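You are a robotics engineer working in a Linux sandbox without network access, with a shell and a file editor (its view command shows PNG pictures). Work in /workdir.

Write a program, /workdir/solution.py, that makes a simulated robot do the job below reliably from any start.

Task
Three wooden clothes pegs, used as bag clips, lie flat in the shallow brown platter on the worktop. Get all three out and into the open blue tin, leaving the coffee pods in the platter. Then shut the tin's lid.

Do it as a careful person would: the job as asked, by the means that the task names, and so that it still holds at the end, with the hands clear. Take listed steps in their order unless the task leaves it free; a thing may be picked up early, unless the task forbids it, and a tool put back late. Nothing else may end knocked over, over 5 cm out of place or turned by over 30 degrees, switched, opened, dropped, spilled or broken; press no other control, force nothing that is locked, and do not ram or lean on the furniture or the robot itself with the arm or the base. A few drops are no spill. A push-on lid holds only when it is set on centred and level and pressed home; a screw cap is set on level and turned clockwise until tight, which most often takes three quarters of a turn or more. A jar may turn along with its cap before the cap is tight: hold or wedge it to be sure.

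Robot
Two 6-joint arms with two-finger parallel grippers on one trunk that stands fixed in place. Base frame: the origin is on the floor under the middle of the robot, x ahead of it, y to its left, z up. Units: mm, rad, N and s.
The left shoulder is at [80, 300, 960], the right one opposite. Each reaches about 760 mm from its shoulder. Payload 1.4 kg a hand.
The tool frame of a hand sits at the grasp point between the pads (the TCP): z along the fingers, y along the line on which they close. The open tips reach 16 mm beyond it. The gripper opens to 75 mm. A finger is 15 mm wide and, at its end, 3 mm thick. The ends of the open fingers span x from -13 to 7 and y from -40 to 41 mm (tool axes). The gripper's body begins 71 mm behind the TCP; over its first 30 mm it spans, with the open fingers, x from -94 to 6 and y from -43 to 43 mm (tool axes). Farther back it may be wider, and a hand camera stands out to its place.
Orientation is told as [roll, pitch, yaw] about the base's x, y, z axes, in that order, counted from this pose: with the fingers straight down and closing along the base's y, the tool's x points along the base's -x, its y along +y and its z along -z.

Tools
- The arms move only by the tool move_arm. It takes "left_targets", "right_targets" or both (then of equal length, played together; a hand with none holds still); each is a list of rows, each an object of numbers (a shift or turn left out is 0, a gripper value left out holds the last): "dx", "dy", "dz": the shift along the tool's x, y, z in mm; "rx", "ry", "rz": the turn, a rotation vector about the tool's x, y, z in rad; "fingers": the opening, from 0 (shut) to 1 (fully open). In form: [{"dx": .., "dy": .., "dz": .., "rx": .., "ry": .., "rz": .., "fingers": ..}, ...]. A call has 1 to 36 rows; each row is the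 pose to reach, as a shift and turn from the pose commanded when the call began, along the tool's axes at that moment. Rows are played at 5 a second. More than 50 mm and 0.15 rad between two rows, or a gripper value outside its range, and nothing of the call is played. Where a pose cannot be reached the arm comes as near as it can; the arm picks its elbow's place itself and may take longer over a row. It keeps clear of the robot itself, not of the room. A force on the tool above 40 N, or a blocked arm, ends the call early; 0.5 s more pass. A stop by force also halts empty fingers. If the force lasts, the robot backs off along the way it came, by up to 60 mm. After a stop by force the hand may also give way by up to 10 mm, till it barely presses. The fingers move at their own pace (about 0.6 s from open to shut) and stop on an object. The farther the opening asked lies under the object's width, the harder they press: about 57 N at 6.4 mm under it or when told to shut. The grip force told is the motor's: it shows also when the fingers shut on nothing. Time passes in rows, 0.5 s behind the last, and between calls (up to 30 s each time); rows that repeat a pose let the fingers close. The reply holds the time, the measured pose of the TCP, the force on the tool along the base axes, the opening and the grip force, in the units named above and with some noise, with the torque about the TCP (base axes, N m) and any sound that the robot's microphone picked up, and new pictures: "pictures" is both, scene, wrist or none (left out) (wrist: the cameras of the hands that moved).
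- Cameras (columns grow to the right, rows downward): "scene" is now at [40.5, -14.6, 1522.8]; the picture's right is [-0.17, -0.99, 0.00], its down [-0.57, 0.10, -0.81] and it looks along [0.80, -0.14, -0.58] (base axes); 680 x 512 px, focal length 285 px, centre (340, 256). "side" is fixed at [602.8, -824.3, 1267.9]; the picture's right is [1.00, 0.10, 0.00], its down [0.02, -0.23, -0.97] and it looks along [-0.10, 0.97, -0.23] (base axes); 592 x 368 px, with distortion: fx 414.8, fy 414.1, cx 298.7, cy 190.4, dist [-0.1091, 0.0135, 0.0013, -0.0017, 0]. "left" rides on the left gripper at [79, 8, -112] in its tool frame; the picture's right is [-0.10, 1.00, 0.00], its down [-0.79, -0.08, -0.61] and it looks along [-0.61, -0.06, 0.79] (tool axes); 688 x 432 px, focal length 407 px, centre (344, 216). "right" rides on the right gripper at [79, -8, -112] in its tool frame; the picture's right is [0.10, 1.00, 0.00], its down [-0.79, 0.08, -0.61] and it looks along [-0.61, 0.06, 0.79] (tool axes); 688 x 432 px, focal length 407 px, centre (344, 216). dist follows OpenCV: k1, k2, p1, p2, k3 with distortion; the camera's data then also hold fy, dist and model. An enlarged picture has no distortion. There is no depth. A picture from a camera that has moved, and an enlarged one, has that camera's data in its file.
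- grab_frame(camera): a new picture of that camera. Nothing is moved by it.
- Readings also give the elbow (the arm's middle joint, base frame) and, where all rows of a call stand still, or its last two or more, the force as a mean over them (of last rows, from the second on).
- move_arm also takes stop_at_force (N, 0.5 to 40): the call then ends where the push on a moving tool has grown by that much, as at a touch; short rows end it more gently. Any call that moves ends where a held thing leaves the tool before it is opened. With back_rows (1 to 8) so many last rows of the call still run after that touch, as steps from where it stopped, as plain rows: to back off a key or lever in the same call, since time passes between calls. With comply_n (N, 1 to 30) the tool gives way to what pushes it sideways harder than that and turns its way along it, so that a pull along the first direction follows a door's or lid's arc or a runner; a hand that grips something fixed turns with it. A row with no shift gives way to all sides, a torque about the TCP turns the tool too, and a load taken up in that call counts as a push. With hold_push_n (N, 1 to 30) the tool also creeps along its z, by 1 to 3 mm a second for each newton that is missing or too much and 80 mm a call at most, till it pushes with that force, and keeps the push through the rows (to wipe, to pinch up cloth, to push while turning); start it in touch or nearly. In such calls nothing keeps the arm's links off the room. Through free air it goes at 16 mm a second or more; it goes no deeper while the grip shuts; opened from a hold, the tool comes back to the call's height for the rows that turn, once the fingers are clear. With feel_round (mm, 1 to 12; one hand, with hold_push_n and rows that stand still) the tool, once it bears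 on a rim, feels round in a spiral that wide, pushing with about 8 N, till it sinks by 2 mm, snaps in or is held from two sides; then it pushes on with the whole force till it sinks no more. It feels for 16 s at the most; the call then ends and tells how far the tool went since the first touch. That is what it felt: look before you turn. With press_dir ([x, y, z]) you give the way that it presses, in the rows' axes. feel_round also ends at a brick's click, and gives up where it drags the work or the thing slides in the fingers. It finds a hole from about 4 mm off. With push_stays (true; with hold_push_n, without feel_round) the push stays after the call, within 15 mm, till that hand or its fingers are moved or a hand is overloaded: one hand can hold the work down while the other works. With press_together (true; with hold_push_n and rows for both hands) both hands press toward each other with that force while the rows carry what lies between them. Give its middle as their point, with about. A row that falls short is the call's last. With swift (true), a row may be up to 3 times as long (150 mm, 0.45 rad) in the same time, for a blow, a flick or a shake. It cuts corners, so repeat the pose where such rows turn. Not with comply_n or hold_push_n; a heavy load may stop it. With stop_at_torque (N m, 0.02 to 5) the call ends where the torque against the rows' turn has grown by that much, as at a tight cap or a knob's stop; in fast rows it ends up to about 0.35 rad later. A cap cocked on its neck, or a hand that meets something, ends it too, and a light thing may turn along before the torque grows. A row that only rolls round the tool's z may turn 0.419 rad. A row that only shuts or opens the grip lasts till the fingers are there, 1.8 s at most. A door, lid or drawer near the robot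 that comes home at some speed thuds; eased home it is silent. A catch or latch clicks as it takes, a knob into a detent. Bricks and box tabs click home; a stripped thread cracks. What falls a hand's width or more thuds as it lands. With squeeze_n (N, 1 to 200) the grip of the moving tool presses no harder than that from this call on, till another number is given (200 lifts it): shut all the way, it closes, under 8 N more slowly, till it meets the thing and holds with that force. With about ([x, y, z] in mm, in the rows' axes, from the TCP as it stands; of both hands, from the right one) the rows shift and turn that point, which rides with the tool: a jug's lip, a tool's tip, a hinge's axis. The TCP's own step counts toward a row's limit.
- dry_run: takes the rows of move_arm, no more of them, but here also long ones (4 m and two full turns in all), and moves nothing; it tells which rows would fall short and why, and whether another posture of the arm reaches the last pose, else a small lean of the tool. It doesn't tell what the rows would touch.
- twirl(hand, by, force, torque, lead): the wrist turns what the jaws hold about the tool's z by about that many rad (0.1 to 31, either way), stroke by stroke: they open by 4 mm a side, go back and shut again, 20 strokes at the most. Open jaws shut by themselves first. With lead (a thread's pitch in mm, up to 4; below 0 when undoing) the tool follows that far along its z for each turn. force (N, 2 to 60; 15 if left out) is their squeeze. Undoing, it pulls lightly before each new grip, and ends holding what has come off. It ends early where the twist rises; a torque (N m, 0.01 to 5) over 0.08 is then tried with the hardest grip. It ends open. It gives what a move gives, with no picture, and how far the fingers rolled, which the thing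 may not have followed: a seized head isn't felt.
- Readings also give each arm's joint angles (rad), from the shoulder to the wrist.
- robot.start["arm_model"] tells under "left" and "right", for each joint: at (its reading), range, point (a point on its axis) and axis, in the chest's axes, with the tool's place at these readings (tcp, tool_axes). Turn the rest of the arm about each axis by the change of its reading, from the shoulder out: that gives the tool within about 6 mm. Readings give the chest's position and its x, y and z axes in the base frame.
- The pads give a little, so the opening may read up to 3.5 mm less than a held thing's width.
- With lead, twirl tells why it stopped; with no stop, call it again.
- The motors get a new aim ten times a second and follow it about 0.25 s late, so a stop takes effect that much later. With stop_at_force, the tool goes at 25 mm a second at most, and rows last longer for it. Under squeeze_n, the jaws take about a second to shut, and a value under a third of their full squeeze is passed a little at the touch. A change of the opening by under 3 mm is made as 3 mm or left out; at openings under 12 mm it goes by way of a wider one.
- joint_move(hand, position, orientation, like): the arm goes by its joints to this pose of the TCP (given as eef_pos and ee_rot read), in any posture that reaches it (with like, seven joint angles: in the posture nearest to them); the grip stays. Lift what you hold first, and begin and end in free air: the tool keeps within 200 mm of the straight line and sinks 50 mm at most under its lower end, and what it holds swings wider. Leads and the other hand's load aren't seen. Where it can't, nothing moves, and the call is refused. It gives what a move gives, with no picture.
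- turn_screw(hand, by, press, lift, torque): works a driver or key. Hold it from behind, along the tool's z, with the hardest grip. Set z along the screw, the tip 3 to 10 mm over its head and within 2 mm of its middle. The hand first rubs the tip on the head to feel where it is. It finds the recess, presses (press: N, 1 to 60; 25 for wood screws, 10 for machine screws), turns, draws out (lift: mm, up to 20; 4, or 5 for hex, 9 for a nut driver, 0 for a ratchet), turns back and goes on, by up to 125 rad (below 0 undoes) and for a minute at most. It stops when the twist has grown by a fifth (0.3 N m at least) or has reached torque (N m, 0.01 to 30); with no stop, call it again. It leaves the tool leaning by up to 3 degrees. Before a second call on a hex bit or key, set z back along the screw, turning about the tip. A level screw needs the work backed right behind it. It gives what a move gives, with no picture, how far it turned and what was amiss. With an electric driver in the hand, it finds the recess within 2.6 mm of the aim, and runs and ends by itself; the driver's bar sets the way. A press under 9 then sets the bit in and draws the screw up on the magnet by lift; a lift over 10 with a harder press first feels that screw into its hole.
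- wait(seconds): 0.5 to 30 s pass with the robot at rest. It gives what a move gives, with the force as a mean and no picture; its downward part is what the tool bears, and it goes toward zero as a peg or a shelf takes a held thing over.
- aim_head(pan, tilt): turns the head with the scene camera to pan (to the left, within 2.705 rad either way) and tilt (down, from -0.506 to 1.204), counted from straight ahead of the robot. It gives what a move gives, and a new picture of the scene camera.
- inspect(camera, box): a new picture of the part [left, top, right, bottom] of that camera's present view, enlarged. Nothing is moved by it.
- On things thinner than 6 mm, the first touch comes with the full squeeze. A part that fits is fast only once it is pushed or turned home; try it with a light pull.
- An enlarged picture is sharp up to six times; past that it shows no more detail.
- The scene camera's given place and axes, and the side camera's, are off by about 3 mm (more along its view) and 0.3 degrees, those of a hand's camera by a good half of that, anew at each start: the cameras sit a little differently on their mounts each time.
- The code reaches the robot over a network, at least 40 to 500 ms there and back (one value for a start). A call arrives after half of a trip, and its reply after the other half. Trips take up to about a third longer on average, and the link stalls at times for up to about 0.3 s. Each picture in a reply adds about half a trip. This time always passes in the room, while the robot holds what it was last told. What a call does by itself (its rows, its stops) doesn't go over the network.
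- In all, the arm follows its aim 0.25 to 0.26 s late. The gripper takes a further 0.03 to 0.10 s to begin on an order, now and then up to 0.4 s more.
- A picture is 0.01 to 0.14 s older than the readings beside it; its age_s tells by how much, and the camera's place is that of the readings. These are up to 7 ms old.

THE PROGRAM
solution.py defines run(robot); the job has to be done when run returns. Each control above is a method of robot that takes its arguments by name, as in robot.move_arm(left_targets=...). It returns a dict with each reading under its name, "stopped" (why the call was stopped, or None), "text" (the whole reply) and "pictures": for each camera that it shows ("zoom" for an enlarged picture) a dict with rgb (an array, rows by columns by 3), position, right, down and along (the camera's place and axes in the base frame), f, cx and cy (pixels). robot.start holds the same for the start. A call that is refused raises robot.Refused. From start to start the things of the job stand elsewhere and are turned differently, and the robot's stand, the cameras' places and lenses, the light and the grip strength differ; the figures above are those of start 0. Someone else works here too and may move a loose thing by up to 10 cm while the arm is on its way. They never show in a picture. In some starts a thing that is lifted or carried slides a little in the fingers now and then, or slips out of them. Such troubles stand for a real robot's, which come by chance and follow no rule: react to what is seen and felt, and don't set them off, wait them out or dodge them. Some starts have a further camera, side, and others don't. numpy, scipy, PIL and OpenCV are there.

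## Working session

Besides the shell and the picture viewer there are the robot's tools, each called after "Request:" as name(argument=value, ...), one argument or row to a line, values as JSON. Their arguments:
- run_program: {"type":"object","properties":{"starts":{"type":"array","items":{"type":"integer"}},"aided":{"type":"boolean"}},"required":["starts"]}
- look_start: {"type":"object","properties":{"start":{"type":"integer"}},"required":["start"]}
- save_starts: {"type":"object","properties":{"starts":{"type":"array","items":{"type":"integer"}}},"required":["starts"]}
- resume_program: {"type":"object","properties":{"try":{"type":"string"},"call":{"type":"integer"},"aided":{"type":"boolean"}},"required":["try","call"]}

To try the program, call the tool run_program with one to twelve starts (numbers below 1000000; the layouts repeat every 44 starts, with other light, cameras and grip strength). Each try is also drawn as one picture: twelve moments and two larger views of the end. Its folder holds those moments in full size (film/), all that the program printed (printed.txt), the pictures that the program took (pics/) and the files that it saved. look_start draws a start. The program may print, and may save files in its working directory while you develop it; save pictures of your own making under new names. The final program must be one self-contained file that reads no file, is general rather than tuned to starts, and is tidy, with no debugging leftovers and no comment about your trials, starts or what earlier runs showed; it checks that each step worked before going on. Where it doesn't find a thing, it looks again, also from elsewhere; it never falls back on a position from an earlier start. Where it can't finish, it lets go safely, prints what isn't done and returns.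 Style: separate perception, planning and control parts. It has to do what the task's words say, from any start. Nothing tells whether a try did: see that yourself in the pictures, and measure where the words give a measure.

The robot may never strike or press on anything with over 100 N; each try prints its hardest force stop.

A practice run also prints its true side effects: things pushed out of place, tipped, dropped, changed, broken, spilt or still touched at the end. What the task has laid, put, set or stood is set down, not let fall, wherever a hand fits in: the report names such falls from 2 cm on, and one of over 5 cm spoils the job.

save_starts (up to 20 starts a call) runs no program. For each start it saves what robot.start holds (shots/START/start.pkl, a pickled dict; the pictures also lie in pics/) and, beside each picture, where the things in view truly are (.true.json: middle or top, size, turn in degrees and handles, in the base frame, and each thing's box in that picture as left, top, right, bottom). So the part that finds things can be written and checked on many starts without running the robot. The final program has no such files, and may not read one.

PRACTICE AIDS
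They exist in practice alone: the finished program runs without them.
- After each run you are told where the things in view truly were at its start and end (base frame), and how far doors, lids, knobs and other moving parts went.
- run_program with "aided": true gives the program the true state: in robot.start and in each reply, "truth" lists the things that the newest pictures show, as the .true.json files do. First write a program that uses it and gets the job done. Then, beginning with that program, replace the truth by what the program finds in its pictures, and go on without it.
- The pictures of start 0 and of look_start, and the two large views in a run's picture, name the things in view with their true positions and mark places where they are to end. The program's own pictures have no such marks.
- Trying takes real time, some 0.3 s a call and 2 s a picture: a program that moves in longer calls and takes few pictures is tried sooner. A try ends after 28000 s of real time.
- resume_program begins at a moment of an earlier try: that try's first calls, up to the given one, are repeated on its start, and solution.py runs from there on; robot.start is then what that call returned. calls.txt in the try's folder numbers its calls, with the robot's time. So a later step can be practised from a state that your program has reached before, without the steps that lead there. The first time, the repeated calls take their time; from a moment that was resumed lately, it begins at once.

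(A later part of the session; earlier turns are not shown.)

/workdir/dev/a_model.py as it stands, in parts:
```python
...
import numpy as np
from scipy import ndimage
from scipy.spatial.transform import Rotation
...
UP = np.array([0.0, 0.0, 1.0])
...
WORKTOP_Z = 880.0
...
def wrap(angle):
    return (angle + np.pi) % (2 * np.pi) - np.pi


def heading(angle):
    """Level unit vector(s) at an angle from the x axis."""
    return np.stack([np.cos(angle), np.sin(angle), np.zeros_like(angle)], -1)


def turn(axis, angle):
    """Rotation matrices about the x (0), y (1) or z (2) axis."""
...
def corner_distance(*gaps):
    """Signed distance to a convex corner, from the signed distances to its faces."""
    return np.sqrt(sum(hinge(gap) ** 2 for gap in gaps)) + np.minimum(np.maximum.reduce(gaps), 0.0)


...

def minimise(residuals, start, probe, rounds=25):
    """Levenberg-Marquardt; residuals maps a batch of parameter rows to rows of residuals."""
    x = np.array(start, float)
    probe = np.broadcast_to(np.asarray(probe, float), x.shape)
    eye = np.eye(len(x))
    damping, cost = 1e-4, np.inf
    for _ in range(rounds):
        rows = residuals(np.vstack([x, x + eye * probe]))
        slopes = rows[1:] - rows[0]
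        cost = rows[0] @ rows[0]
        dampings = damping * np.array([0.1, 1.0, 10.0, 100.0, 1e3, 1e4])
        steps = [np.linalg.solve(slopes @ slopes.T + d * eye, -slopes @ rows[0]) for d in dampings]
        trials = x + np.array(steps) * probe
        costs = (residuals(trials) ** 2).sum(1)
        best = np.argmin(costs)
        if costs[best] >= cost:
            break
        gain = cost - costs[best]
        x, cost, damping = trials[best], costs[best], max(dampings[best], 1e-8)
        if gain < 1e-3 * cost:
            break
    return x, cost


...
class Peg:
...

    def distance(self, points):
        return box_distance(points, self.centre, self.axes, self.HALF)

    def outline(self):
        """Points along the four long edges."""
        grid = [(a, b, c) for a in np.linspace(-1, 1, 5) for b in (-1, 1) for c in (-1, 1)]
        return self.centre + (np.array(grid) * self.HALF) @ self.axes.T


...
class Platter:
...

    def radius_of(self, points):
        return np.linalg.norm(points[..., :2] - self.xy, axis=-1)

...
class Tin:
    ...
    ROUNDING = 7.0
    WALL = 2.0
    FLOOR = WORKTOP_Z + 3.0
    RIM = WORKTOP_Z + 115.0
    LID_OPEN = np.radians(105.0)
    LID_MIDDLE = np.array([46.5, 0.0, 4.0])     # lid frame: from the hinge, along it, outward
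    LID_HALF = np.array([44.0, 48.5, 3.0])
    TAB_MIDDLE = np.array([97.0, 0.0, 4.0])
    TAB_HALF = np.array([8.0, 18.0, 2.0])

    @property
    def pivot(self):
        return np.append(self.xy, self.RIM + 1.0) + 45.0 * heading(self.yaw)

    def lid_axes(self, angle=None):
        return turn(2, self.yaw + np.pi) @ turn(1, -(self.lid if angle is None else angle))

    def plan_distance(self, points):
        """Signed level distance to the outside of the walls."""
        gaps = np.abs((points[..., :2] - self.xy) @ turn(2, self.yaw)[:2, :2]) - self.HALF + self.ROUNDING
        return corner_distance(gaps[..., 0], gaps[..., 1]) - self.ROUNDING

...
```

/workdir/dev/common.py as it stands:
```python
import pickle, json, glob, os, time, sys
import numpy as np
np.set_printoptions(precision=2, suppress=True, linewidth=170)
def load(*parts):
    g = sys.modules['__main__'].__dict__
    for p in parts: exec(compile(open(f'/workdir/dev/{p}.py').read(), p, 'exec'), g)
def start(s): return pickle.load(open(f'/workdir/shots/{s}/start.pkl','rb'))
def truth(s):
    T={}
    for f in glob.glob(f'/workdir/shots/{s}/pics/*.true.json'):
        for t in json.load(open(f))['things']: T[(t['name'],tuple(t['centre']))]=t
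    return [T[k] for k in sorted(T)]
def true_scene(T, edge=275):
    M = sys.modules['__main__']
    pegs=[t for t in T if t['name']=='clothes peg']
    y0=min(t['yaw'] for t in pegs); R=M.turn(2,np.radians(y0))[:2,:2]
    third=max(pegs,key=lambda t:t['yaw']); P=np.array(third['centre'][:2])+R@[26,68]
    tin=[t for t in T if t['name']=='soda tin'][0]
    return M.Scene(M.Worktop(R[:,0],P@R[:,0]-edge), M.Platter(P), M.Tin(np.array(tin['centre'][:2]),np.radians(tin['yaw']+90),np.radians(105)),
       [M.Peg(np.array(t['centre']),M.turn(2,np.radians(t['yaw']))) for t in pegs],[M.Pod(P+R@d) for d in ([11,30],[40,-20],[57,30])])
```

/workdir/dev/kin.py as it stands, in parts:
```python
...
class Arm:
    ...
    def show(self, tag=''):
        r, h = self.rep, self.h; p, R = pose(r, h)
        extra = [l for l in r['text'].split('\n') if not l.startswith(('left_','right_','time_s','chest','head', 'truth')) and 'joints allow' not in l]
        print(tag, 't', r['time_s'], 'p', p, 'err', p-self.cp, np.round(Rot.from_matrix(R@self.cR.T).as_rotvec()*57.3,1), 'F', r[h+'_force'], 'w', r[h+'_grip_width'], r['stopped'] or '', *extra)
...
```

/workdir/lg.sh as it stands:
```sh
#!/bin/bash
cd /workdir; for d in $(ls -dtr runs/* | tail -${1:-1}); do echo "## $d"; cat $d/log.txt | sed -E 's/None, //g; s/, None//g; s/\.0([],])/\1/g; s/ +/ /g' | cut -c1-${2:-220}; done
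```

Request:
run_program(
  starts=[54,57,44,61,36,22],
  aided=true,
)

```text
start 54: the program ran to its end; ended at 50 s after 32 calls; force stops 0; side effects: none; picture: runs/010_start54/film.png
truly, at the start (base frame, mm): clothes peg middle [605.0, 45.0, 891.0], turned 0.0 degrees; soda tin middle [433.0, 262.0, 937.0], turned 3.0 degrees; clothes peg middle [602.0, 5.0, 891.0], turned 0.0 degrees; clothes peg middle [634.0, -48.0, 891.0], turned 8.0 degrees; soda tin lid middle [430.0, 323.0, 1040.0], turned to 105.0 degrees (shut 0.0, open 105.0); sink left door middle [425.0, -328.0, 494.0], turned to 0.0 degrees (shut 0.0, open 105.0); baking cupboard door middle [425.0, 362.0, 494.0], turned to 0.0 degrees (shut 0.0, open 105.0); coffee jug middle [701.0, 462.0, 1010.0], turned 150.0 degrees
truly, at the end (base frame, mm): clothes peg middle [605.0, 45.0, 891.0], turned 0.0 degrees; soda tin middle [433.0, 262.0, 937.0], turned 3.0 degrees; clothes peg middle [602.0, 5.0, 891.0], turned 0.0 degrees; clothes peg middle [634.0, -48.0, 891.0], turned 8.0 degrees; soda tin lid middle [433.0, 260.0, 1000.0], turned to -0.0 degrees (shut 0.0, open 105.0); coffee maker switch middle [646.0, 410.0, 898.0], turned to -10.0 degrees (shut -10.0, open 10.0)
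truly, parts that move: soda tin lid turns from 0 (shut) to 105 (open) degrees: 105 at the start, -0 to 105 on the way, -0 at the end; sink left door turns from 0 (shut) to 105 (open) degrees: 0 at the start, 0 to 0 on the way, 0 at the end; baking cupboard door turns from 0 (shut) to 105 (open) degrees: 0 at the start, 0 to 0 on the way, 0 at the end; coffee maker switch turns from -10 (shut) to 10 (open) degrees: -10 at the start, -10 to -10 on the way, -10 at the end; cutlery drawer slides from 0 (shut) to 368 (open) mm: 0 at the start, 0 to 0 on the way, 0 at the end; pod machine lid turns from 0 (shut) to 100 (open) degrees: -0 at the start, -0 to -0 on the way, -0 at the end

start 57: the program ran to its end; ended at 52 s after 27 calls; force stops 0; side effects: none; picture: runs/010_start57/film.png
truly, at the start (base frame, mm): clothes peg middle [805.0, -105.0, 891.0], turned 0.0 degrees; soda tin middle [629.0, 82.0, 937.0], turned -133.0 degrees; clothes peg middle [802.0, -145.0, 891.0], turned 0.0 degrees; clothes peg middle [834.0, -198.0, 891.0], turned 8.0 degrees; soda tin lid middle [673.0, 40.0, 1040.0], turned to 105.0 degrees (shut 0.0, open 105.0)
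truly, at the end (base frame, mm): clothes peg middle [805.0, -105.0, 891.0], turned 0.0 degrees; soda tin middle [629.0, 82.0, 937.0], turned -133.0 degrees; clothes peg middle [802.0, -145.0, 891.0], turned 0.0 degrees; clothes peg middle [834.0, -198.0, 891.0], turned 8.0 degrees; soda tin lid middle [628.0, 83.0, 1000.0], turned to -0.0 degrees (shut 0.0, open 105.0)
truly, parts that move: soda tin lid turns from 0 (shut) to 105 (open) degrees: 105 at the start, -0 to 105 on the way, -0 at the end; pod machine lid turns from 0 (shut) to 100 (open) degrees: -0 at the start, -0 to -0 on the way, -0 at the end; cutlery drawer slides from 0 (shut) to 368 (open) mm: 0 at the start, 0 to 0 on the way, 0 at the end; coffee maker switch turns from -10 (shut) to 10 (open) degrees: -10 at the start, -10 to -10 on the way, -10 at the end

start 44: the program ran to its end; ended at 67 s after 38 calls; force stops 0; side effects: none; picture: runs/010_start44/film.png
truly, at the start (base frame, mm): clothes peg middle [705.0, -105.0, 891.0], turned 0.0 degrees; soda tin middle [545.0, -63.0, 937.0], turned -90.0 degrees; clothes peg middle [702.0, -145.0, 891.0], turned 0.0 degrees; clothes peg middle [734.0, -198.0, 891.0], turned 8.0 degrees; soda tin lid middle [606.0, -63.0, 1040.0], turned to 105.0 degrees (shut 0.0, open 105.0); coffee maker switch middle [746.0, 260.0, 898.0], turned to -10.0 degrees (shut -10.0, open 10.0); cutlery drawer middle [700.0, -138.0, 728.0], slid to 0.0 (shut 0.0, open 368.0); platter middle [760.0, -130.0, 899.0], turned 0.0 degrees; baking cupboard door middle [525.0, 212.0, 494.0], turned to 0.0 degrees (shut 0.0, open 105.0); coffee pod middle [771.0, -100.0, 897.0], turned 0.0 degrees; coffee pad middle [800.0, 450.0, 899.0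], turned 0.0 degrees; coffee pod middle [800.0, -150.0, 897.0], turned 0.0 degrees; coffee jug middle [801.0, 312.0, 1010.0], turned 150.0 degrees; sink left door middle [525.0, -478.0, 494.0], turned to 0.0 degrees (shut 0.0, open 105.0)
truly, at the end (base frame, mm): clothes peg middle [705.0, -105.0, 891.0], turned 0.0 degrees; soda tin middle [545.0, -63.0, 937.0], turned -91.0 degrees; clothes peg middle [702.0, -145.0, 891.0], turned 0.0 degrees; clothes peg middle [734.0, -198.0, 891.0], turned 8.0 degrees; soda tin lid middle [544.0, -63.0, 1000.0], turned to -0.0 degrees (shut 0.0, open 105.0)
truly, parts that move: soda tin lid turns from 0 (shut) to 105 (open) degrees: 105 at the start, -0 to 105 on the way, -0 at the end; coffee maker switch turns from -10 (shut) to 10 (open) degrees: -10 at the start, -10 to -10 on the way, -10 at the end; cutlery drawer slides from 0 (shut) to 368 (open) mm: 0 at the start, 0 to 0 on the way, 0 at the end; baking cupboard door turns from 0 (shut) to 105 (open) degrees: 0 at the start, 0 to 0 on the way, 0 at the end; sink left door turns from 0 (shut) to 105 (open) degrees: 0 at the start, 0 to 0 on the way, 0 at the end; pod machine lid turns from 0 (shut) to 100 (open) degrees: -0 at the start, -0 to -0 on the way, -0 at the end; pod coffee machine cup key slides from 0 (shut) to 3 (open) mm: -0 at the start, -0 to -0 on the way, -0 at the end; kettle lid turns from 0 (shut) to 82 (open) degrees: -0 at the start, -0 to -0 on the way, -0 at the end

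start 61: the program ran to its end; ended at 52 s after 30 calls; force stops 0; side effects: none; picture: runs/010_start61/film.png
truly, at the start (base frame, mm): clothes peg middle [705.0, -105.0, 891.0], turned 0.0 degrees; soda tin middle [539.0, 110.0, 937.0], turned 32.0 degrees; clothes peg middle [702.0, -145.0, 891.0], turned 0.0 degrees; clothes peg middle [734.0, -198.0, 891.0], turned 8.0 degrees; soda tin lid middle [507.0, 162.0, 1040.0], turned to 105.0 degrees (shut 0.0, open 105.0); cutlery drawer middle [700.0, -138.0, 728.0], slid to 0.0 (shut 0.0, open 368.0); platter middle [760.0, -130.0, 899.0], turned 0.0 degrees; baking cupboard door middle [525.0, 212.0, 494.0], turned to 0.0 degrees (shut 0.0, open 105.0); coffee pod middle [771.0, -100.0, 897.0], turned 0.0 degrees; coffee pad middle [800.0, 450.0, 899.0], turned 0.0 degrees; coffee jug middle [801.0, 312.0, 1010.0], turned 150.0 degrees; coffee pod middle [800.0, -150.0, 897.0], turned 0.0 degrees; sink left door middle [525.0, -478.0, 494.0], turned to 0.0 degrees (shut 0.0, open 105.0)
truly, at the end (base frame, mm): clothes peg middle [705.0, -105.0, 891.0], turned 0.0 degrees; soda tin middle [539.0, 110.0, 937.0], turned 31.0 degrees; clothes peg middle [702.0, -145.0, 891.0], turned 0.0 degrees; clothes peg middle [734.0, -198.0, 891.0], turned 8.0 degrees; soda tin lid middle [540.0, 108.0, 1000.0], turned to -0.0 degrees (shut 0.0, open 105.0)
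truly, parts that move: soda tin lid turns from 0 (shut) to 105 (open) degrees: 105 at the start, -0 to 105 on the way, -0 at the end; cutlery drawer slides from 0 (shut) to 368 (open) mm: 0 at the start, 0 to 0 on the way, 0 at the end; baking cupboard door turns from 0 (shut) to 105 (open) degrees: 0 at the start, 0 to 0 on the way, 0 at the end; sink left door turns from 0 (shut) to 105 (open) degrees: 0 at the start, 0 to 0 on the way, 0 at the end; pod machine lid turns from 0 (shut) to 100 (open) degrees: -0 at the start, -0 to -0 on the way, -0 at the end; coffee maker switch turns from -10 (shut) to 10 (open) degrees: -10 at the start, -10 to -10 on the way, -10 at the end

start 36: the program ran to its end; ended at 61 s after 32 calls; force stops 0; side effects: none; picture: runs/010_start36/film.png
truly, at the start (base frame, mm): clothes peg middle [707.0, -290.0, 891.0], turned -45.0 degrees; soda tin middle [598.0, -141.0, 937.0], turned 34.0 degrees; clothes peg middle [677.0, -316.0, 891.0], turned -45.0 degrees; clothes peg middle [662.0, -376.0, 891.0], turned -37.0 degrees; soda tin lid middle [565.0, -91.0, 1040.0], turned to 105.0 degrees (shut 0.0, open 105.0); cutlery drawer middle [681.0, -310.0, 728.0], slid to 0.0 (shut 0.0, open 368.0); sink left door middle [316.0, -426.0, 494.0], turned to 0.0 degrees (shut 0.0, open 105.0); platter middle [728.0, -346.0, 899.0], turned -45.0 degrees; wooden board middle [633.0, -583.0, 887.0], turned -48.0 degrees; coffee pod middle [742.0, -389.0, 897.0], turned -45.0 degrees
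truly, at the end (base frame, mm): clothes peg middle [707.0, -290.0, 891.0], turned -45.0 degrees; soda tin middle [603.0, -143.0, 937.0], turned 35.0 degrees; clothes peg middle [677.0, -316.0, 891.0], turned -45.0 degrees; clothes peg middle [662.0, -376.0, 891.0], turned -37.0 degrees; soda tin lid middle [603.0, -145.0, 1000.0], turned to -0.0 degrees (shut 0.0, open 105.0); wooden board middle [633.0, -583.0, 887.0], turned -48.0 degrees
truly, parts that move: soda tin lid turns from 0 (shut) to 105 (open) degrees: 105 at the start, -0 to 105 on the way, -0 at the end; cutlery drawer slides from 0 (shut) to 368 (open) mm: 0 at the start, 0 to 0 on the way, 0 at the end; sink left door turns from 0 (shut) to 105 (open) degrees: 0 at the start, 0 to 0 on the way, 0 at the end; kettle lid turns from 0 (shut) to 82 (open) degrees: -0 at the start, -0 to -0 on the way, -0 at the end; pod machine lid turns from 0 (shut) to 100 (open) degrees: -0 at the start, -0 to -0 on the way, -0 at the end; coffee maker switch turns from -10 (shut) to 10 (open) degrees: -10 at the start, -10 to -10 on the way, -10 at the end

start 22: the program ran to its end; ended at 53 s after 27 calls; force stops 0; side effects: none; picture: runs/010_start22/film.png
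truly, at the start (base frame, mm): clothes peg middle [755.0, 45.0, 891.0], turned 0.0 degrees; soda tin middle [575.0, 40.0, 937.0], turned 108.0 degrees; clothes peg middle [752.0, 5.0, 891.0], turned 0.0 degrees; clothes peg middle [784.0, -48.0, 891.0], turned 8.0 degrees; soda tin lid middle [517.0, 21.0, 1040.0], turned to 105.0 degrees (shut 0.0, open 105.0); coffee maker switch middle [796.0, 410.0, 898.0], turned to -10.0 degrees (shut -10.0, open 10.0); sink left door middle [575.0, -328.0, 494.0], turned to 0.0 degrees (shut 0.0, open 105.0); baking cupboard door middle [575.0, 362.0, 494.0], turned to 0.0 degrees (shut 0.0, open 105.0)
truly, at the end (base frame, mm): clothes peg middle [755.0, 45.0, 891.0], turned 0.0 degrees; soda tin middle [577.0, 41.0, 937.0], turned 107.0 degrees; clothes peg middle [752.0, 5.0, 891.0], turned 0.0 degrees; clothes peg middle [784.0, -48.0, 891.0], turned 8.0 degrees; soda tin lid middle [579.0, 41.0, 1000.0], turned to -0.0 degrees (shut 0.0, open 105.0)
truly, parts that move: soda tin lid turns from 0 (shut) to 105 (open) degrees: 105 at the start, -0 to 105 on the way, -0 at the end; coffee maker switch turns from -10 (shut) to 10 (open) degrees: -10 at the start, -10 to -10 on the way, -10 at the end; sink left door turns from 0 (shut) to 105 (open) degrees: 0 at the start, 0 to 0 on the way, 0 at the end; baking cupboard door turns from 0 (shut) to 105 (open) degrees: 0 at the start, 0 to 0 on the way, 0 at the end; cutlery drawer slides from 0 (shut) to 368 (open) mm: 0 at the start, 0 to 0 on the way, 0 at the end; pod machine lid turns from 0 (shut) to 100 (open) degrees: -0 at the start, -0 to -0 on the way, -0 at the end
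```

```bash
cd /workdir && ./lg.sh 6 150 | awk '/^push/{n++; if(n%2==1 && $0 !~ /click/) next} {print}'
```

```text
## runs/010_start54
left 2 True [ 434.4 235. 1006.1] [21.1 -4.2 -2.5] tin [433. 262.] 93
arc [2.5 0.6 4.9] [-0.6 1.9 3.7] 
 [([433, 262, 937], 3, 0), ([433, 261, 1002], 2.1)]
touch [2.6 0.6 4.8] [1.1 0.1 0.1] [ 2.1 -2. -7. ] [2.6 1.1 7.6] 
push [3. 0. 1.7] [2.4 0. 0.2] [ 2. -2. -25.] [-0.1 1.3 13.4] heard: click
None
 [([433, 262, 937], 3, 0), ([433, 260, 1000], -0.0)]
back [2.8 0.4 2.8] [ 1.2 -0. 0.1] [ 2.1 -2. -7. ] [-2.2 1.3 1.8] heard: click
 [([433, 262, 937], 3, 0), ([433, 260, 1000], -0.0)]
## runs/010_start22
left 3 True [ 600.7 48.3 1006.6] [38.1 0. 67.7] tin [575. 40.] 198
arc [ 0.8 -3.8 16.9] [ 1.6 -1.3 2.9] 
 [([578, 41, 939], 108, 2), ([581, 42, 1003], 2.4)]
touch [ 6.4 -2.3 16.8] [3.7 0.4 0.2] [-0.6 -0.7 -8.6] [ 4.6 -3.5 6.5] 
push [ 9.1 -3.3 15.8] [5.2 0.4 0.6] [ -6.1 -1.4 -26.6] [-7.7 5. 1.2] 
push [ 9.4 -3.4 14.9] [5.1 0.2 0.9] [-12.7 0.1 -44.6] [-3.9 1.5 6.1] 
push [11.2 -4.3 13.6] [5.4 0.6 1.1] [-22. 2.3 -62.6] [ 1.5 -0.6 10.8] 
push [10.6 -4.4 10.7] [5. 0.4 1.1] [-26.8 4.3 -71.6] [ 2.1 -2. 11.9] heard: click
None
 [([583, 42, 942], 108, 6), ([591, 45, 1004], -0.0)]
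back [ 5.9 -3.3 13.5] [ 3.9 -0.2 0.4] [-0.6 -0.7 -8.6] [-7.1 4.5 -1. ] heard: click
 [([577, 41, 937], 107, 0), ([579, 41, 1000], -0.0)]
## runs/010_start36
right 3 True [ 613.1 -163.4 1006. ] [ 33.6 -3.9 -65.9] tin [ 598. -141.] 124
arc [-0.1 4. 9.6] [6.7 3.2 5.6] 
 [([598, -141, 938], 34, 0), ([599, -143, 1002], 2.4)]
touch [2.1 1.8 8.9] [ 2.2 -0.7 0.1] [ 0.2 0.4 -8.8] [4.5 2.8 6.3] 
push [ 5. -0.4 8.2] [ 3.7 -1.2 -0.2] [ 0.2 0.4 -17.8] [2.7 1.4 8.1] 
push [5.4 0.4 7.1] [ 3.3 -1.1 -0.5] [ -4.3 2.5 -35.8] [-3.4 0.5 6.1] 
push [6.2 1.8 3.3] [ 3.4 -0.8 -1.2] [-12.1 6.4 -53.8] [-1.6 0.3 9.3] heard: click
None
 [([603, -144, 938], 35, 1), ([605, -146, 1001], -0.0)]
back [4.8 1.9 6. ] [ 2.8 -0.5 -0.7] [ 0.2 0.4 -8.8] [-6.1 -2.4 -1.5] heard: click
 [([603, -143, 937], 35, 0), ([603, -145, 1000], -0.0)]
## runs/010_start61
left 2 True [ 553.3 87.1 1007.3] [ 31.5 -3.1 -32.4] tin [539. 110.] 122
arc [-0.7 -0.4 16. ] [-12.9 4.3 -3.8] 
 [([540, 109, 938], 32, 1), ([541, 107, 1003], 2.3)]
touch [ 0.1 -1.9 16.2] [ 3.1 -0.2 -0.1] [-1.3 -2.1 -6.6] [3.5 0.5 7.6] 
push [ 1.9 -4.6 15.6] [ 4.4 -0.4 -0.4] [ -3.6 1.9 -24.6] [-4.6 3.1 6.5] 
push [ 1.8 -3.3 12.7] [ 4.2 -0.2 -0.7] [ -5.5 4.6 -33.6] [-7.5 3.7 5. ] heard: click
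None
 [([541, 107, 939], 31, 3), ([544, 103, 1002], -0.0)]
back [ 1.5 -3.2 14.3] [ 3.4 -0.2 -0.6] [-1.3 -2.1 -6.6] [-7.9 3.6 -0.5] heard: click
 [([539, 110, 937], 31, 0), ([540, 108, 1000], -0.0)]
## runs/010_start57
right 34 True [ 609.3 100.4 1006.5] [ 51.6 0.6 102.7] tin [629. 82.] -43
arc [-3. 0.4 14.3] [-11.3 -6.7 -3.1] 
 [([629, 82, 937], -133, 0), ([629, 83, 1007], 8.3)]
touch [-2.7 0.3 8.9] [ 0.3 0.3 -0.2] [-2.5 1.4 2.9] [0.2 0.9 0.5] 
push [1.9 3.2 6.5] [ 2.3 0.1 -0. ] [-2.5 1.4 -6.1] [6.7 3.9 3.7] 
push [-0.3 2. 5.4] [1.9 0.2 0.1] [-10.5 -4.3 -24.1] [6. 2.7 3.4] 
push [-1.5 0.5 3.7] [1.2 0.4 0.2] [-13.7 -6.9 -42.1] [-0.4 -0.7 3.8] 
push [-1.3 1.8 1. ] [1.1 0.4 0.3] [-15.5 -8.8 -60.1] [-2.1 -1.8 5.6] heard: click
None
 [([629, 82, 937], -133, 0), ([628, 83, 1000], -0.0)]
back [-3.1 1.5 4. ] [ 0.4 -0.1 0.3] [-2.5 1.4 2.9] [ 2. 0.6 -0.5] heard: click
 [([629, 82, 937], -133, 0), ([628, 83, 1000], -0.0)]
## runs/010_start44
right 57 True [ 518. -63. 1006.] [41.4 6.9 94.6] tin [545. -63.] 0
arc [9.4 3. 9.7] [ 5.9 -1.3 3.6] 
 [([545, -63, 937], -91, 0), ([544, -63, 1002], 2.3)]
touch [11.1 4.3 9.2] [ 3.5 0.3 -0.1] [ 0.7 2. -10.2] [5.7 0.5 5.8] 
push [13.4 6.7 8.1] [5.3 0.2 0. ] [ -1.6 -0.4 -28.2] [-1.1 -0.7 4.3] 
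push [13.5 6.6 6.5] [4.8 0.5 0.1] [ -6.4 -4.9 -46.2] [-2.4 -0.6 6.6] 
push [13.6 6.4 4.4] [4.6 0.5 0.1] [ -8.8 -7.2 -55.2] [-2.8 -1.3 9. ] heard: click
None
 [([546, -62, 937], -91, 0), ([544, -62, 1000], -0.0)]
back [10.8 5.4 7.6] [4.1 0.3 0.2] [ 0.7 2. -10.2] [4.6 1.2 1.4] heard: click
 [([545, -63, 937], -91, 0), ([544, -63, 1000], -0.0)]
```

```bash
cd /workdir && mkdir -p data && for d in runs/007_* runs/008_* runs/009_* runs/010_*; do cp $d/ex.pkl data/$(basename $d).pkl; done; cat > mont.py <<'E'
import sys, cv2, numpy as np
def montage(ims, cols, w, name='pics/m.png'):
    ims=[cv2.resize(np.ascontiguousarray(i),(w,int(w*ims[0].shape[0]/ims[0].shape[1])),interpolation=cv2.INTER_AREA) for i in ims]
    while len(ims)%cols: ims.append(ims[0]*0)
    cv2.imwrite(name,np.vstack([np.hstack(ims[i:i+cols]) for i in range(0,len(ims),cols)])[...,::-1])
E
python3 - <<'E'
import pickle
from mont import *
ims=[]
for n in ('009_start0','009_start1','009_start4','009_start10','009_start5'):
    S=pickle.load(open(f'data/{n}.pkl','rb'))
    ims+=[S[k]['rgb'] if k in S else S['behind']['rgb']*0 for k in ('view','above','behind')]
montage(ims,3,460)
E
```

```text
(no output)
```

View /workdir/pics/m.png

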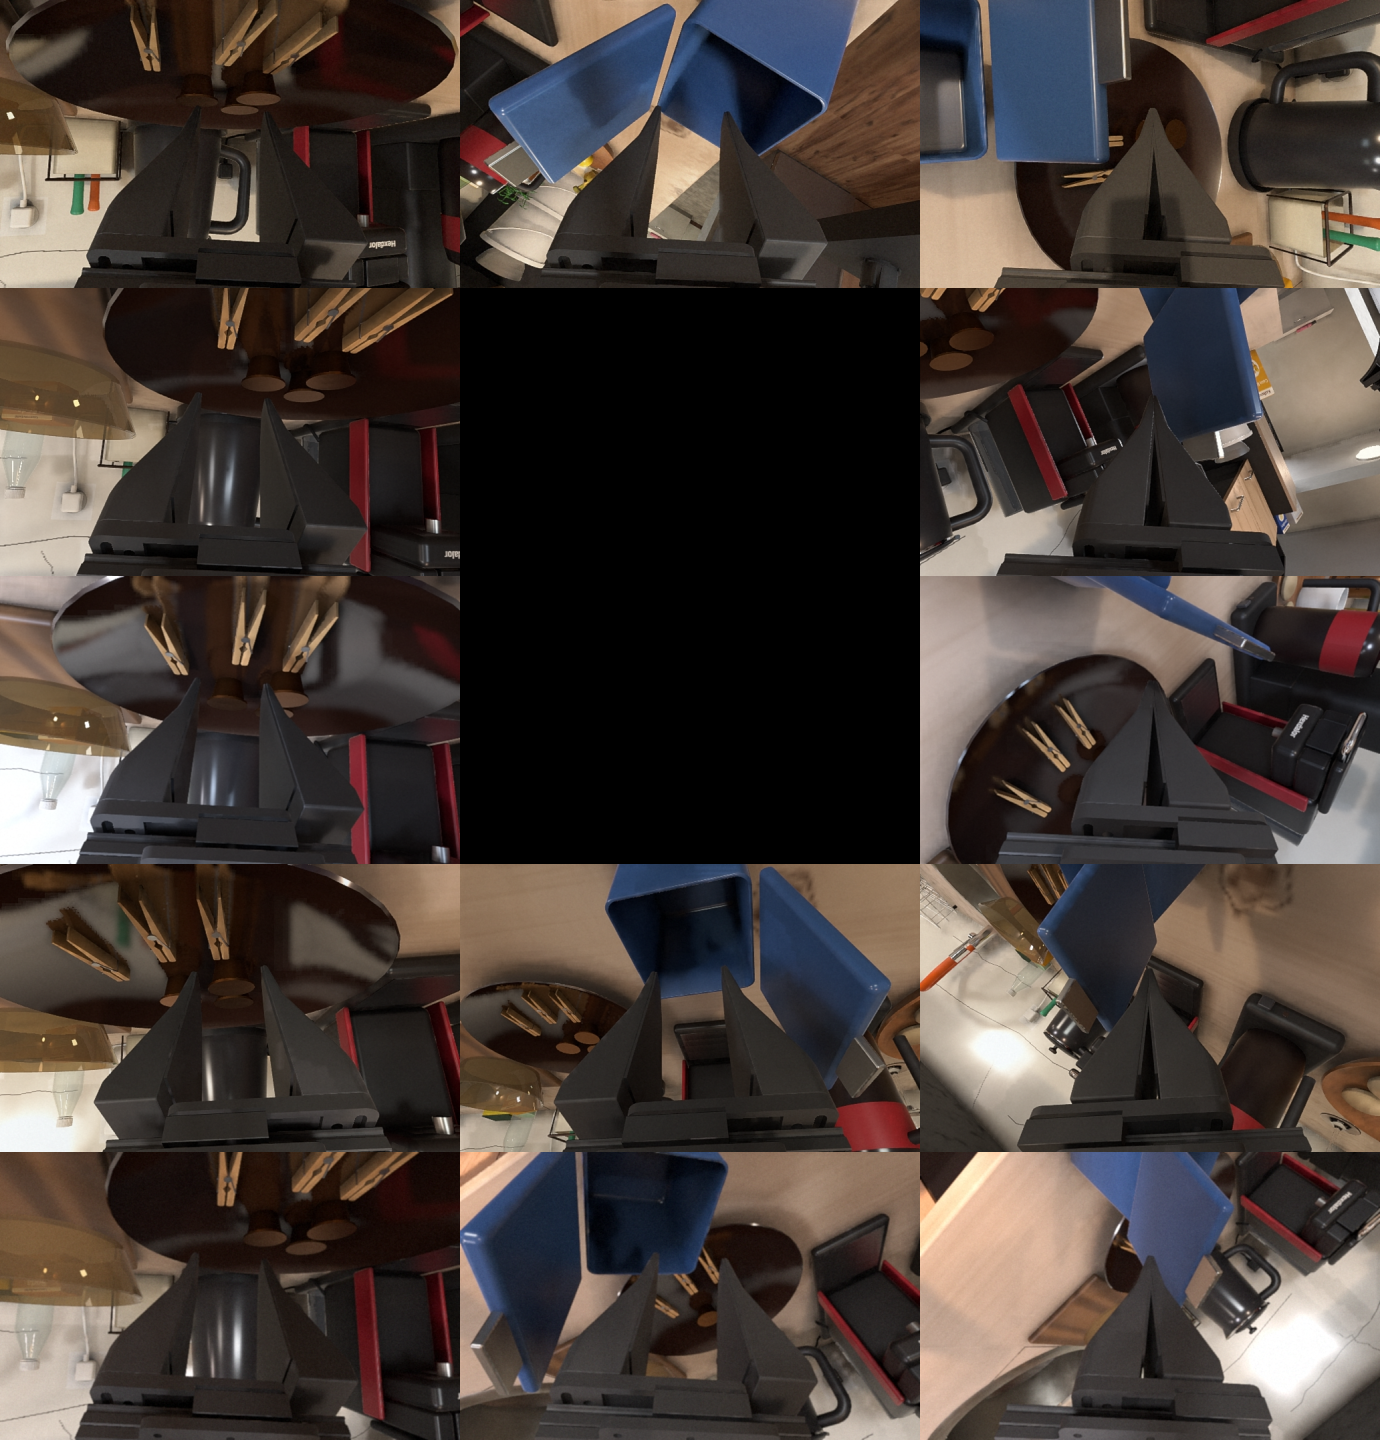

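```bash
cd /workdir && python3 - <<'E'
import pickle, numpy as np, glob, cv2
from mont import *
ims=[]
for f in sorted(glob.glob('data/009*.pkl'))[:12]:
    S=pickle.load(open(f,'rb')); ims.append(S['zplat']['rgb'])
montage(ims,4,350)
E
```

```text
(no output)
```

View /workdir/pics/m.png

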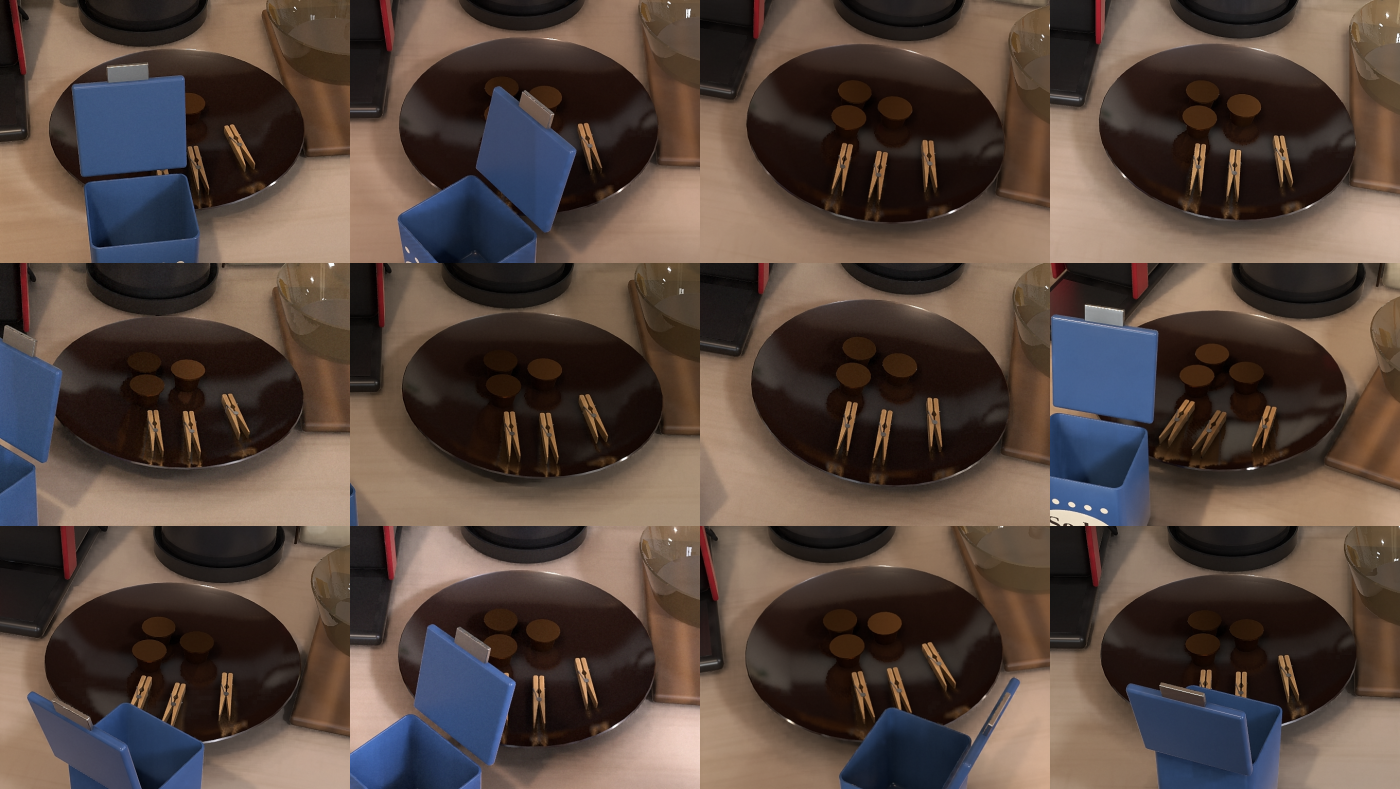

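```bash
cd /workdir && python3 - <<'E'
s=open('dev/a_model.py').read()
s=s.replace('''def minimise(''','''def rounded_box(half, rounding, low, high):
    """Points round the top and the foot of an upright box or cylinder."""
    angles = (np.arange(24) + 0.5) * np.pi / 12
    ring = np.sign(heading(angles)) * np.append(np.subtract(half, rounding), 0.0) + rounding * heading(angles)
    return np.vstack([ring + UP * low, ring + UP * high])


def minimise(''')
s=s.replace('''    def distance(self, points):
        return corner_distance(np.linalg.norm(points[..., :2] - self.xy, axis=-1) - self.RADIUS,''','''    def outline(self):
        return np.append(self.xy, self.TOP) + self.RADIUS * heading(np.arange(16) * np.pi / 8)

    def distance(self, points):
        return corner_distance(np.linalg.norm(points[..., :2] - self.xy, axis=-1) - self.RADIUS,''')
s=s.replace('''    def radius_of(self, points):''','''    def outline(self):
        return np.append(self.xy, self.RIM - 1.0) + self.RADIUS * heading(np.arange(60) * np.pi / 30)

    def radius_of(self, points):''')
s=s.replace('''    TAB_HALF = np.array([8.0, 18.0, 2.0])
''','''    TAB_HALF = np.array([8.0, 18.0, 2.0])
    BODY_POINTS = rounded_box(HALF, ROUNDING, WORKTOP_Z, RIM)
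    LID_POINTS = LID_MIDDLE + rounded_box(LID_HALF[:2], 2.0, -LID_HALF[2], LID_HALF[2])
    TAB_POINTS = TAB_MIDDLE + rounded_box(TAB_HALF[:2], 1.0, -TAB_HALF[2], TAB_HALF[2])
''')
s=s.replace('''    def plan_distance(self, points):''','''    def outlines(self):
        """Points round the body, the lid and the lid's metal tab."""
        pivot, axes = self.pivot, self.lid_axes()
        return [np.append(self.xy, 0.0) + self.BODY_POINTS @ turn(2, self.yaw).T,
                pivot + self.LID_POINTS @ axes.T, pivot + self.TAB_POINTS @ axes.T]

    def plan_distance(self, points):''')
open('dev/a_model.py','w').write(s)
E
cat > dev/b_see.py <<'E'
# =============================================================================
# Perception
# =============================================================================

WORK_AREA = np.array([(250.0, -650.0), (1050.0, 650.0)])    # the part of the worktop's plane that is searched


class View:
    """A picture, its camera, and a mask of the pixels that nothing is known to cover."""

    def __init__(self, picture):
        self.rgb = cv2.GaussianBlur(np.asarray(picture["rgb"], np.float32), (0, 0), 0.7)
        self.position = np.array(picture["position"], float)
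        self.axes = np.array([picture[name] for name in ("right", "down", "along")], float).T
        self.focal = float(picture["f"])
        self.middle = np.array([picture["cx"], picture["cy"]]) - 0.5
        self.open = np.ones(self.rgb.shape[:2], bool)

    def project(self, points):
        local = (points - self.position) @ self.axes
        return self.middle + self.focal * local[..., :2] / np.maximum(local[..., 2:], 15.0)

    def at_height(self, pixel, height):
        """Where a pixel's ray meets a level plane."""
        ray = self.axes @ np.append((pixel - self.middle) / self.focal, 1.0)
        return (self.position + ray * (height - self.position[2]) / min(ray[2], -0.01))[:2]

    def silhouette(self, outlines, shrink=1):
        """Mask of convex things, each given by points round it."""
        mask = np.zeros(np.floor_divide(self.open.shape, shrink), np.uint8)
        for points in outlines:
            pixels = np.clip((self.project(points) + 0.5) / shrink - 0.5, -5e3, 5e3)
            cv2.fillConvexPoly(mask, cv2.convexHull(np.round(pixels * 16).astype(np.int32)), 1, shift=4)
        return mask

    def hide(self, outlines, margin=0):
        self.open = self.open & ~cv2.dilate(self.silhouette(outlines), np.ones((2 * margin + 1,) * 2)).astype(bool)

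    def shows(self, points):
        """For each point, whether it is in the picture and uncovered."""
        column, row = np.moveaxis(np.round(self.project(points)).astype(int), -1, 0)
        height, width = self.open.shape
        inside = (column >= 0) & (column < width) & (row >= 0) & (row < height)
        return inside & self.open[np.clip(row, 0, height - 1), np.clip(column, 0, width - 1)]

    def sample(self, layer, points):
        """A layer's values at a grid of points; NaN where they don't show."""
        pixels = self.project(points).astype(np.float32)
        values = cv2.remap(np.asarray(layer, np.float32), pixels, None, cv2.INTER_LINEAR)
        values[~self.shows(points)] = np.nan
        return values


class Evidence:
    """How much each pixel of a view speaks for (1) or against (-1) a kind of thing."""

    def __init__(self, view, layer, against, in_favour, shrink=1):
        self.view, self.shrink = view, shrink
        self.layer = np.clip(2.0 * (layer - against) / (in_favour - against) - 1.0, -1.0, 1.0) * view.open
        size = tuple(np.floor_divide(layer.shape[::-1], shrink))
        self.small = cv2.resize(self.layer.astype(np.float32), size, interpolation=cv2.INTER_AREA)

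    def score(self, outlines):
        """Pixels for, less pixels against, within the things' silhouette."""
        return float(self.small[self.view.silhouette(outlines, self.shrink).view(bool)].sum()) * self.shrink ** 2

    def judge(self, outlines):
        """Mean evidence within the silhouette and in a band round it, and the share of the outlines that shows."""
        inside = self.view.silhouette(outlines)
        width = max(2, int(0.08 * np.sqrt(inside.sum())))
        band = cv2.dilate(inside, np.ones((2 * width + 1,) * 2)) > inside
        means = [self.layer[part].sum() / max(1, self.view.open[part].sum()) for part in (inside.view(bool), band)]
        return (*means, self.view.shows(np.vstack(outlines)).mean())


def climb(score, start, steps, finest=0.1):
    """Nelder-Mead search for the highest score."""
    simplex = np.vstack([np.zeros(len(steps)), np.eye(len(steps))])
    result = optimize.minimize(lambda x: -score(start + x * steps), simplex[0], method="Nelder-Mead",
                               options=dict(initial_simplex=simplex, xatol=finest, fatol=np.inf, maxfev=150 * len(steps)))
    return start + result.x * steps, -result.fun


def grid(low, high, step, height):
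    """Level grid of points; rows go along x and columns along y."""
    x, y = np.meshgrid(*(np.arange(a, b, step) for a, b in zip(low, high)), indexing="ij")
    return np.stack([x, y, np.full(x.shape, height)], -1)


def blue_evidence(view, shrink):
    """The tin's paint; its white label and black depths count as part of it."""
    red, _, blue = np.moveaxis(view.rgb, -1, 0)
    layer = (blue - red) / (view.rgb.sum(-1) + 25.0)
    paint = np.percentile(layer[layer > 0.12], 60) if (layer > 0.12).sum() > 50 else 0.3
    layer[ndimage.binary_erosion(ndimage.binary_fill_holes(layer > 0.45 * paint), iterations=1)] = paint
    return Evidence(view, layer, 0.1 * paint, 0.8 * paint, shrink)


def fit_tin(evidence, tin, steps=(8.0, 8.0, 0.15, 0.15), finest=0.03):
    def made(x):
        return Tin(x[:2], wrap(x[2]), float(np.clip(x[3], 0.0, Tin.LID_OPEN)))

    x, score = climb(lambda x: evidence.score(made(x).outlines()[:2]), np.array([*tin.xy, tin.yaw, tin.lid]), np.array(steps), finest)
    return made(x), score


def blue_places(view):
    """Places in the work area where a blue patch is large enough to be the tin, largest first."""
    count, _, stats, centres = cv2.connectedComponentsWithStats((blue_evidence(view, 1).layer > 0).astype(np.uint8))
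    places = []
    for index in 1 + np.argsort(-stats[1:, cv2.CC_STAT_AREA]):
        xy = view.at_height(centres[index], Tin.RIM - 30.0)
        size = np.sqrt(stats[index, cv2.CC_STAT_AREA]) * np.linalg.norm(np.append(xy, Tin.RIM) - view.position) / view.focal
        if size > 45.0 and (xy > WORK_AREA[0]).all() and (xy < WORK_AREA[1]).all():
            places.append(xy)
    return places


def find_tin(view, lids=(Tin.LID_OPEN,)):
    """The tin, whichever way it is turned, or None."""
    places = blue_places(view)
    if not places:
        return None
    coarse = blue_evidence(view, 4 if view.focal > 500 else 1)
    seeds = [Tin(xy, yaw, lid) for xy in places[:2] for yaw in np.arange(8) * np.pi / 4 for lid in lids]
    fits = sorted((fit_tin(coarse, seed, (20.0, 20.0, 0.3, 0.1), 0.2) for seed in seeds), key=lambda fit: -fit[1])
    fine = blue_evidence(view, 2 if view.focal > 500 else 1)
    tin, _ = max((fit_tin(fine, tin) for tin, _ in fits[:3]), key=lambda fit: fit[1])
    inside, around, shown = fine.judge(tin.outlines()[:2])
    tin.__dict__['dbg'] = (inside, around, shown)
    return tin if inside > 0.6 and around < -0.5 and shown > 0.4 else None
E
sed -i 's/^from scipy import ndimage/from scipy import ndimage, optimize/' dev/a_model.py
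cat > t_tin.py <<'E'
import os; os.environ['OMP_NUM_THREADS']='1'
import sys; sys.path.insert(0,'dev')
from common import *
from mont import *
load('a_model','b_see')
ims=[]
for f in sorted(glob.glob('data/009*.pkl')+glob.glob('data/010*.pkl')):
    S=pickle.load(open(f,'rb')); o=f[5:-4]
    sc=true_scene(S['truth'])
    for k in ('scene','ztin'):
        v=View(S[k]); t0=time.time(); t=find_tin(v)
        o+=f' | {k} '+('none' if t is None else f'{t.xy-sc.tin.xy} {np.degrees(wrap(t.yaw-sc.tin.yaw)):5.1f} {np.degrees(t.lid):.0f} {np.array(t.dbg)} {time.time()-t0:.1f}s')
    print(o)
    im=S[k]['rgb'].copy()
    if t is not None:
        for p in t.outlines(): cv2.polylines(im,[cv2.convexHull(np.round(v.project(p)).astype(np.int32))],True,(255,255,0))
    ims.append(im[:,84:-84])
montage(ims[:6],3,460)
E
python3 t_tin.py
```

```text
009_start0 | scene [69.25 -4.76]   0.6 60 [ 0.92 -0.63  1.  ] 0.3s | ztin [10.69 -1.36]  -0.4 91 [ 0.91 -0.85  1.  ] 0.2s
009_start1 | scene [13.13 -0.17]  -2.1 105 [ 0.67 -0.9   1.  ] 0.3s | ztin [ 8.67 -0.59]  -1.1 103 [ 0.75 -0.96  1.  ] 0.2s
009_start10 | scene [2.25 5.05]   5.0 100 [ 0.68 -0.96  1.  ] 0.4s | ztin [0.47 3.05]   3.3 102 [ 0.77 -0.95  1.  ] 0.2s
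009_start12 | scene [5.57 2.82]   4.6 98 [ 0.67 -0.94  1.  ] 0.4s | ztin [2.81 0.4 ]   2.2 103 [ 0.76 -0.98  1.  ] 0.3s
009_start13 | scene [7.   4.81]  -5.5 99 [ 0.61 -0.93  1.  ] 0.4s | ztin [2.5  5.07]  -2.2 102 [ 0.78 -0.98  1.  ] 0.2s
009_start17 | scene none | ztin [-1.21 -1.13]  -0.5 104 [ 0.73 -0.99  1.  ] 0.2s
009_start2 | scene [ 5.85 -0.24]  76.8 102 [ 0.69 -0.79  1.  ] 0.2s | ztin [ 3.44 -2.4 ]   0.1 101 [ 0.73 -0.97  1.  ] 0.1s
009_start27 | scene none | ztin [5.17 7.37]  -0.3 99 [ 0.87 -0.98  1.  ] 0.2s
009_start39 | scene none | ztin none
009_start4 | scene [3.35 2.46]  -3.6 103 [ 0.62 -0.93  1.  ] 0.3s | ztin [1.51 1.  ]  -2.1 103 [ 0.7  -0.97  1.  ] 0.2s
009_start5 | scene [ 8.44 -0.83]   1.0 105 [ 0.67 -1.    1.  ] 0.2s | ztin [ 6.85 -1.66]   0.3 105 [ 0.77 -0.99  1.  ] 0.2s
009_start8 | scene [ 7.01 -1.08]   7.3 105 [ 0.74 -0.9   1.  ] 0.2s | ztin [ 5.03 -1.25]   2.8 105 [ 0.83 -0.96  1.  ] 0.1s
010_start22 | scene [ 6.07 -5.84]  -5.5 105 [ 0.77 -0.92  1.  ] 0.2s | ztin [ 3.3 -5.6]  -3.9 105 [ 0.81 -0.94  1.  ] 0.2s
010_start36 | scene [ 0.91 -5.02]  -9.1 105 [ 0.75 -0.97  1.  ] 0.2s | ztin [ 1.9  -4.01]  -3.1 105 [ 0.81 -0.99  1.  ] 0.1s
010_start44 | scene [82.72  1.74] -179.6 43 [ 0.94 -0.54  1.  ] 0.3s | ztin [6.24 3.7 ]  -0.2 100 [ 0.89 -0.96  1.  ] 0.2s
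010_start54 | scene [5.58 4.19]   5.2 99 [ 0.65 -0.95  1.  ] 0.4s | ztin [3.47 1.21]   2.1 103 [ 0.76 -0.96  1.  ] 0.2s
010_start57 | scene none | ztin [-4.33  1.73]  -2.9 101 [ 0.74 -0.96  1.  ] 0.2s
010_start61 | scene [-6.63  3.35]  -2.4 101 [ 0.6  -0.98  1.  ] 0.2s | ztin [-6.97  1.21]  -0.6 104 [ 0.72 -0.99  1.  ] 0.1s
```

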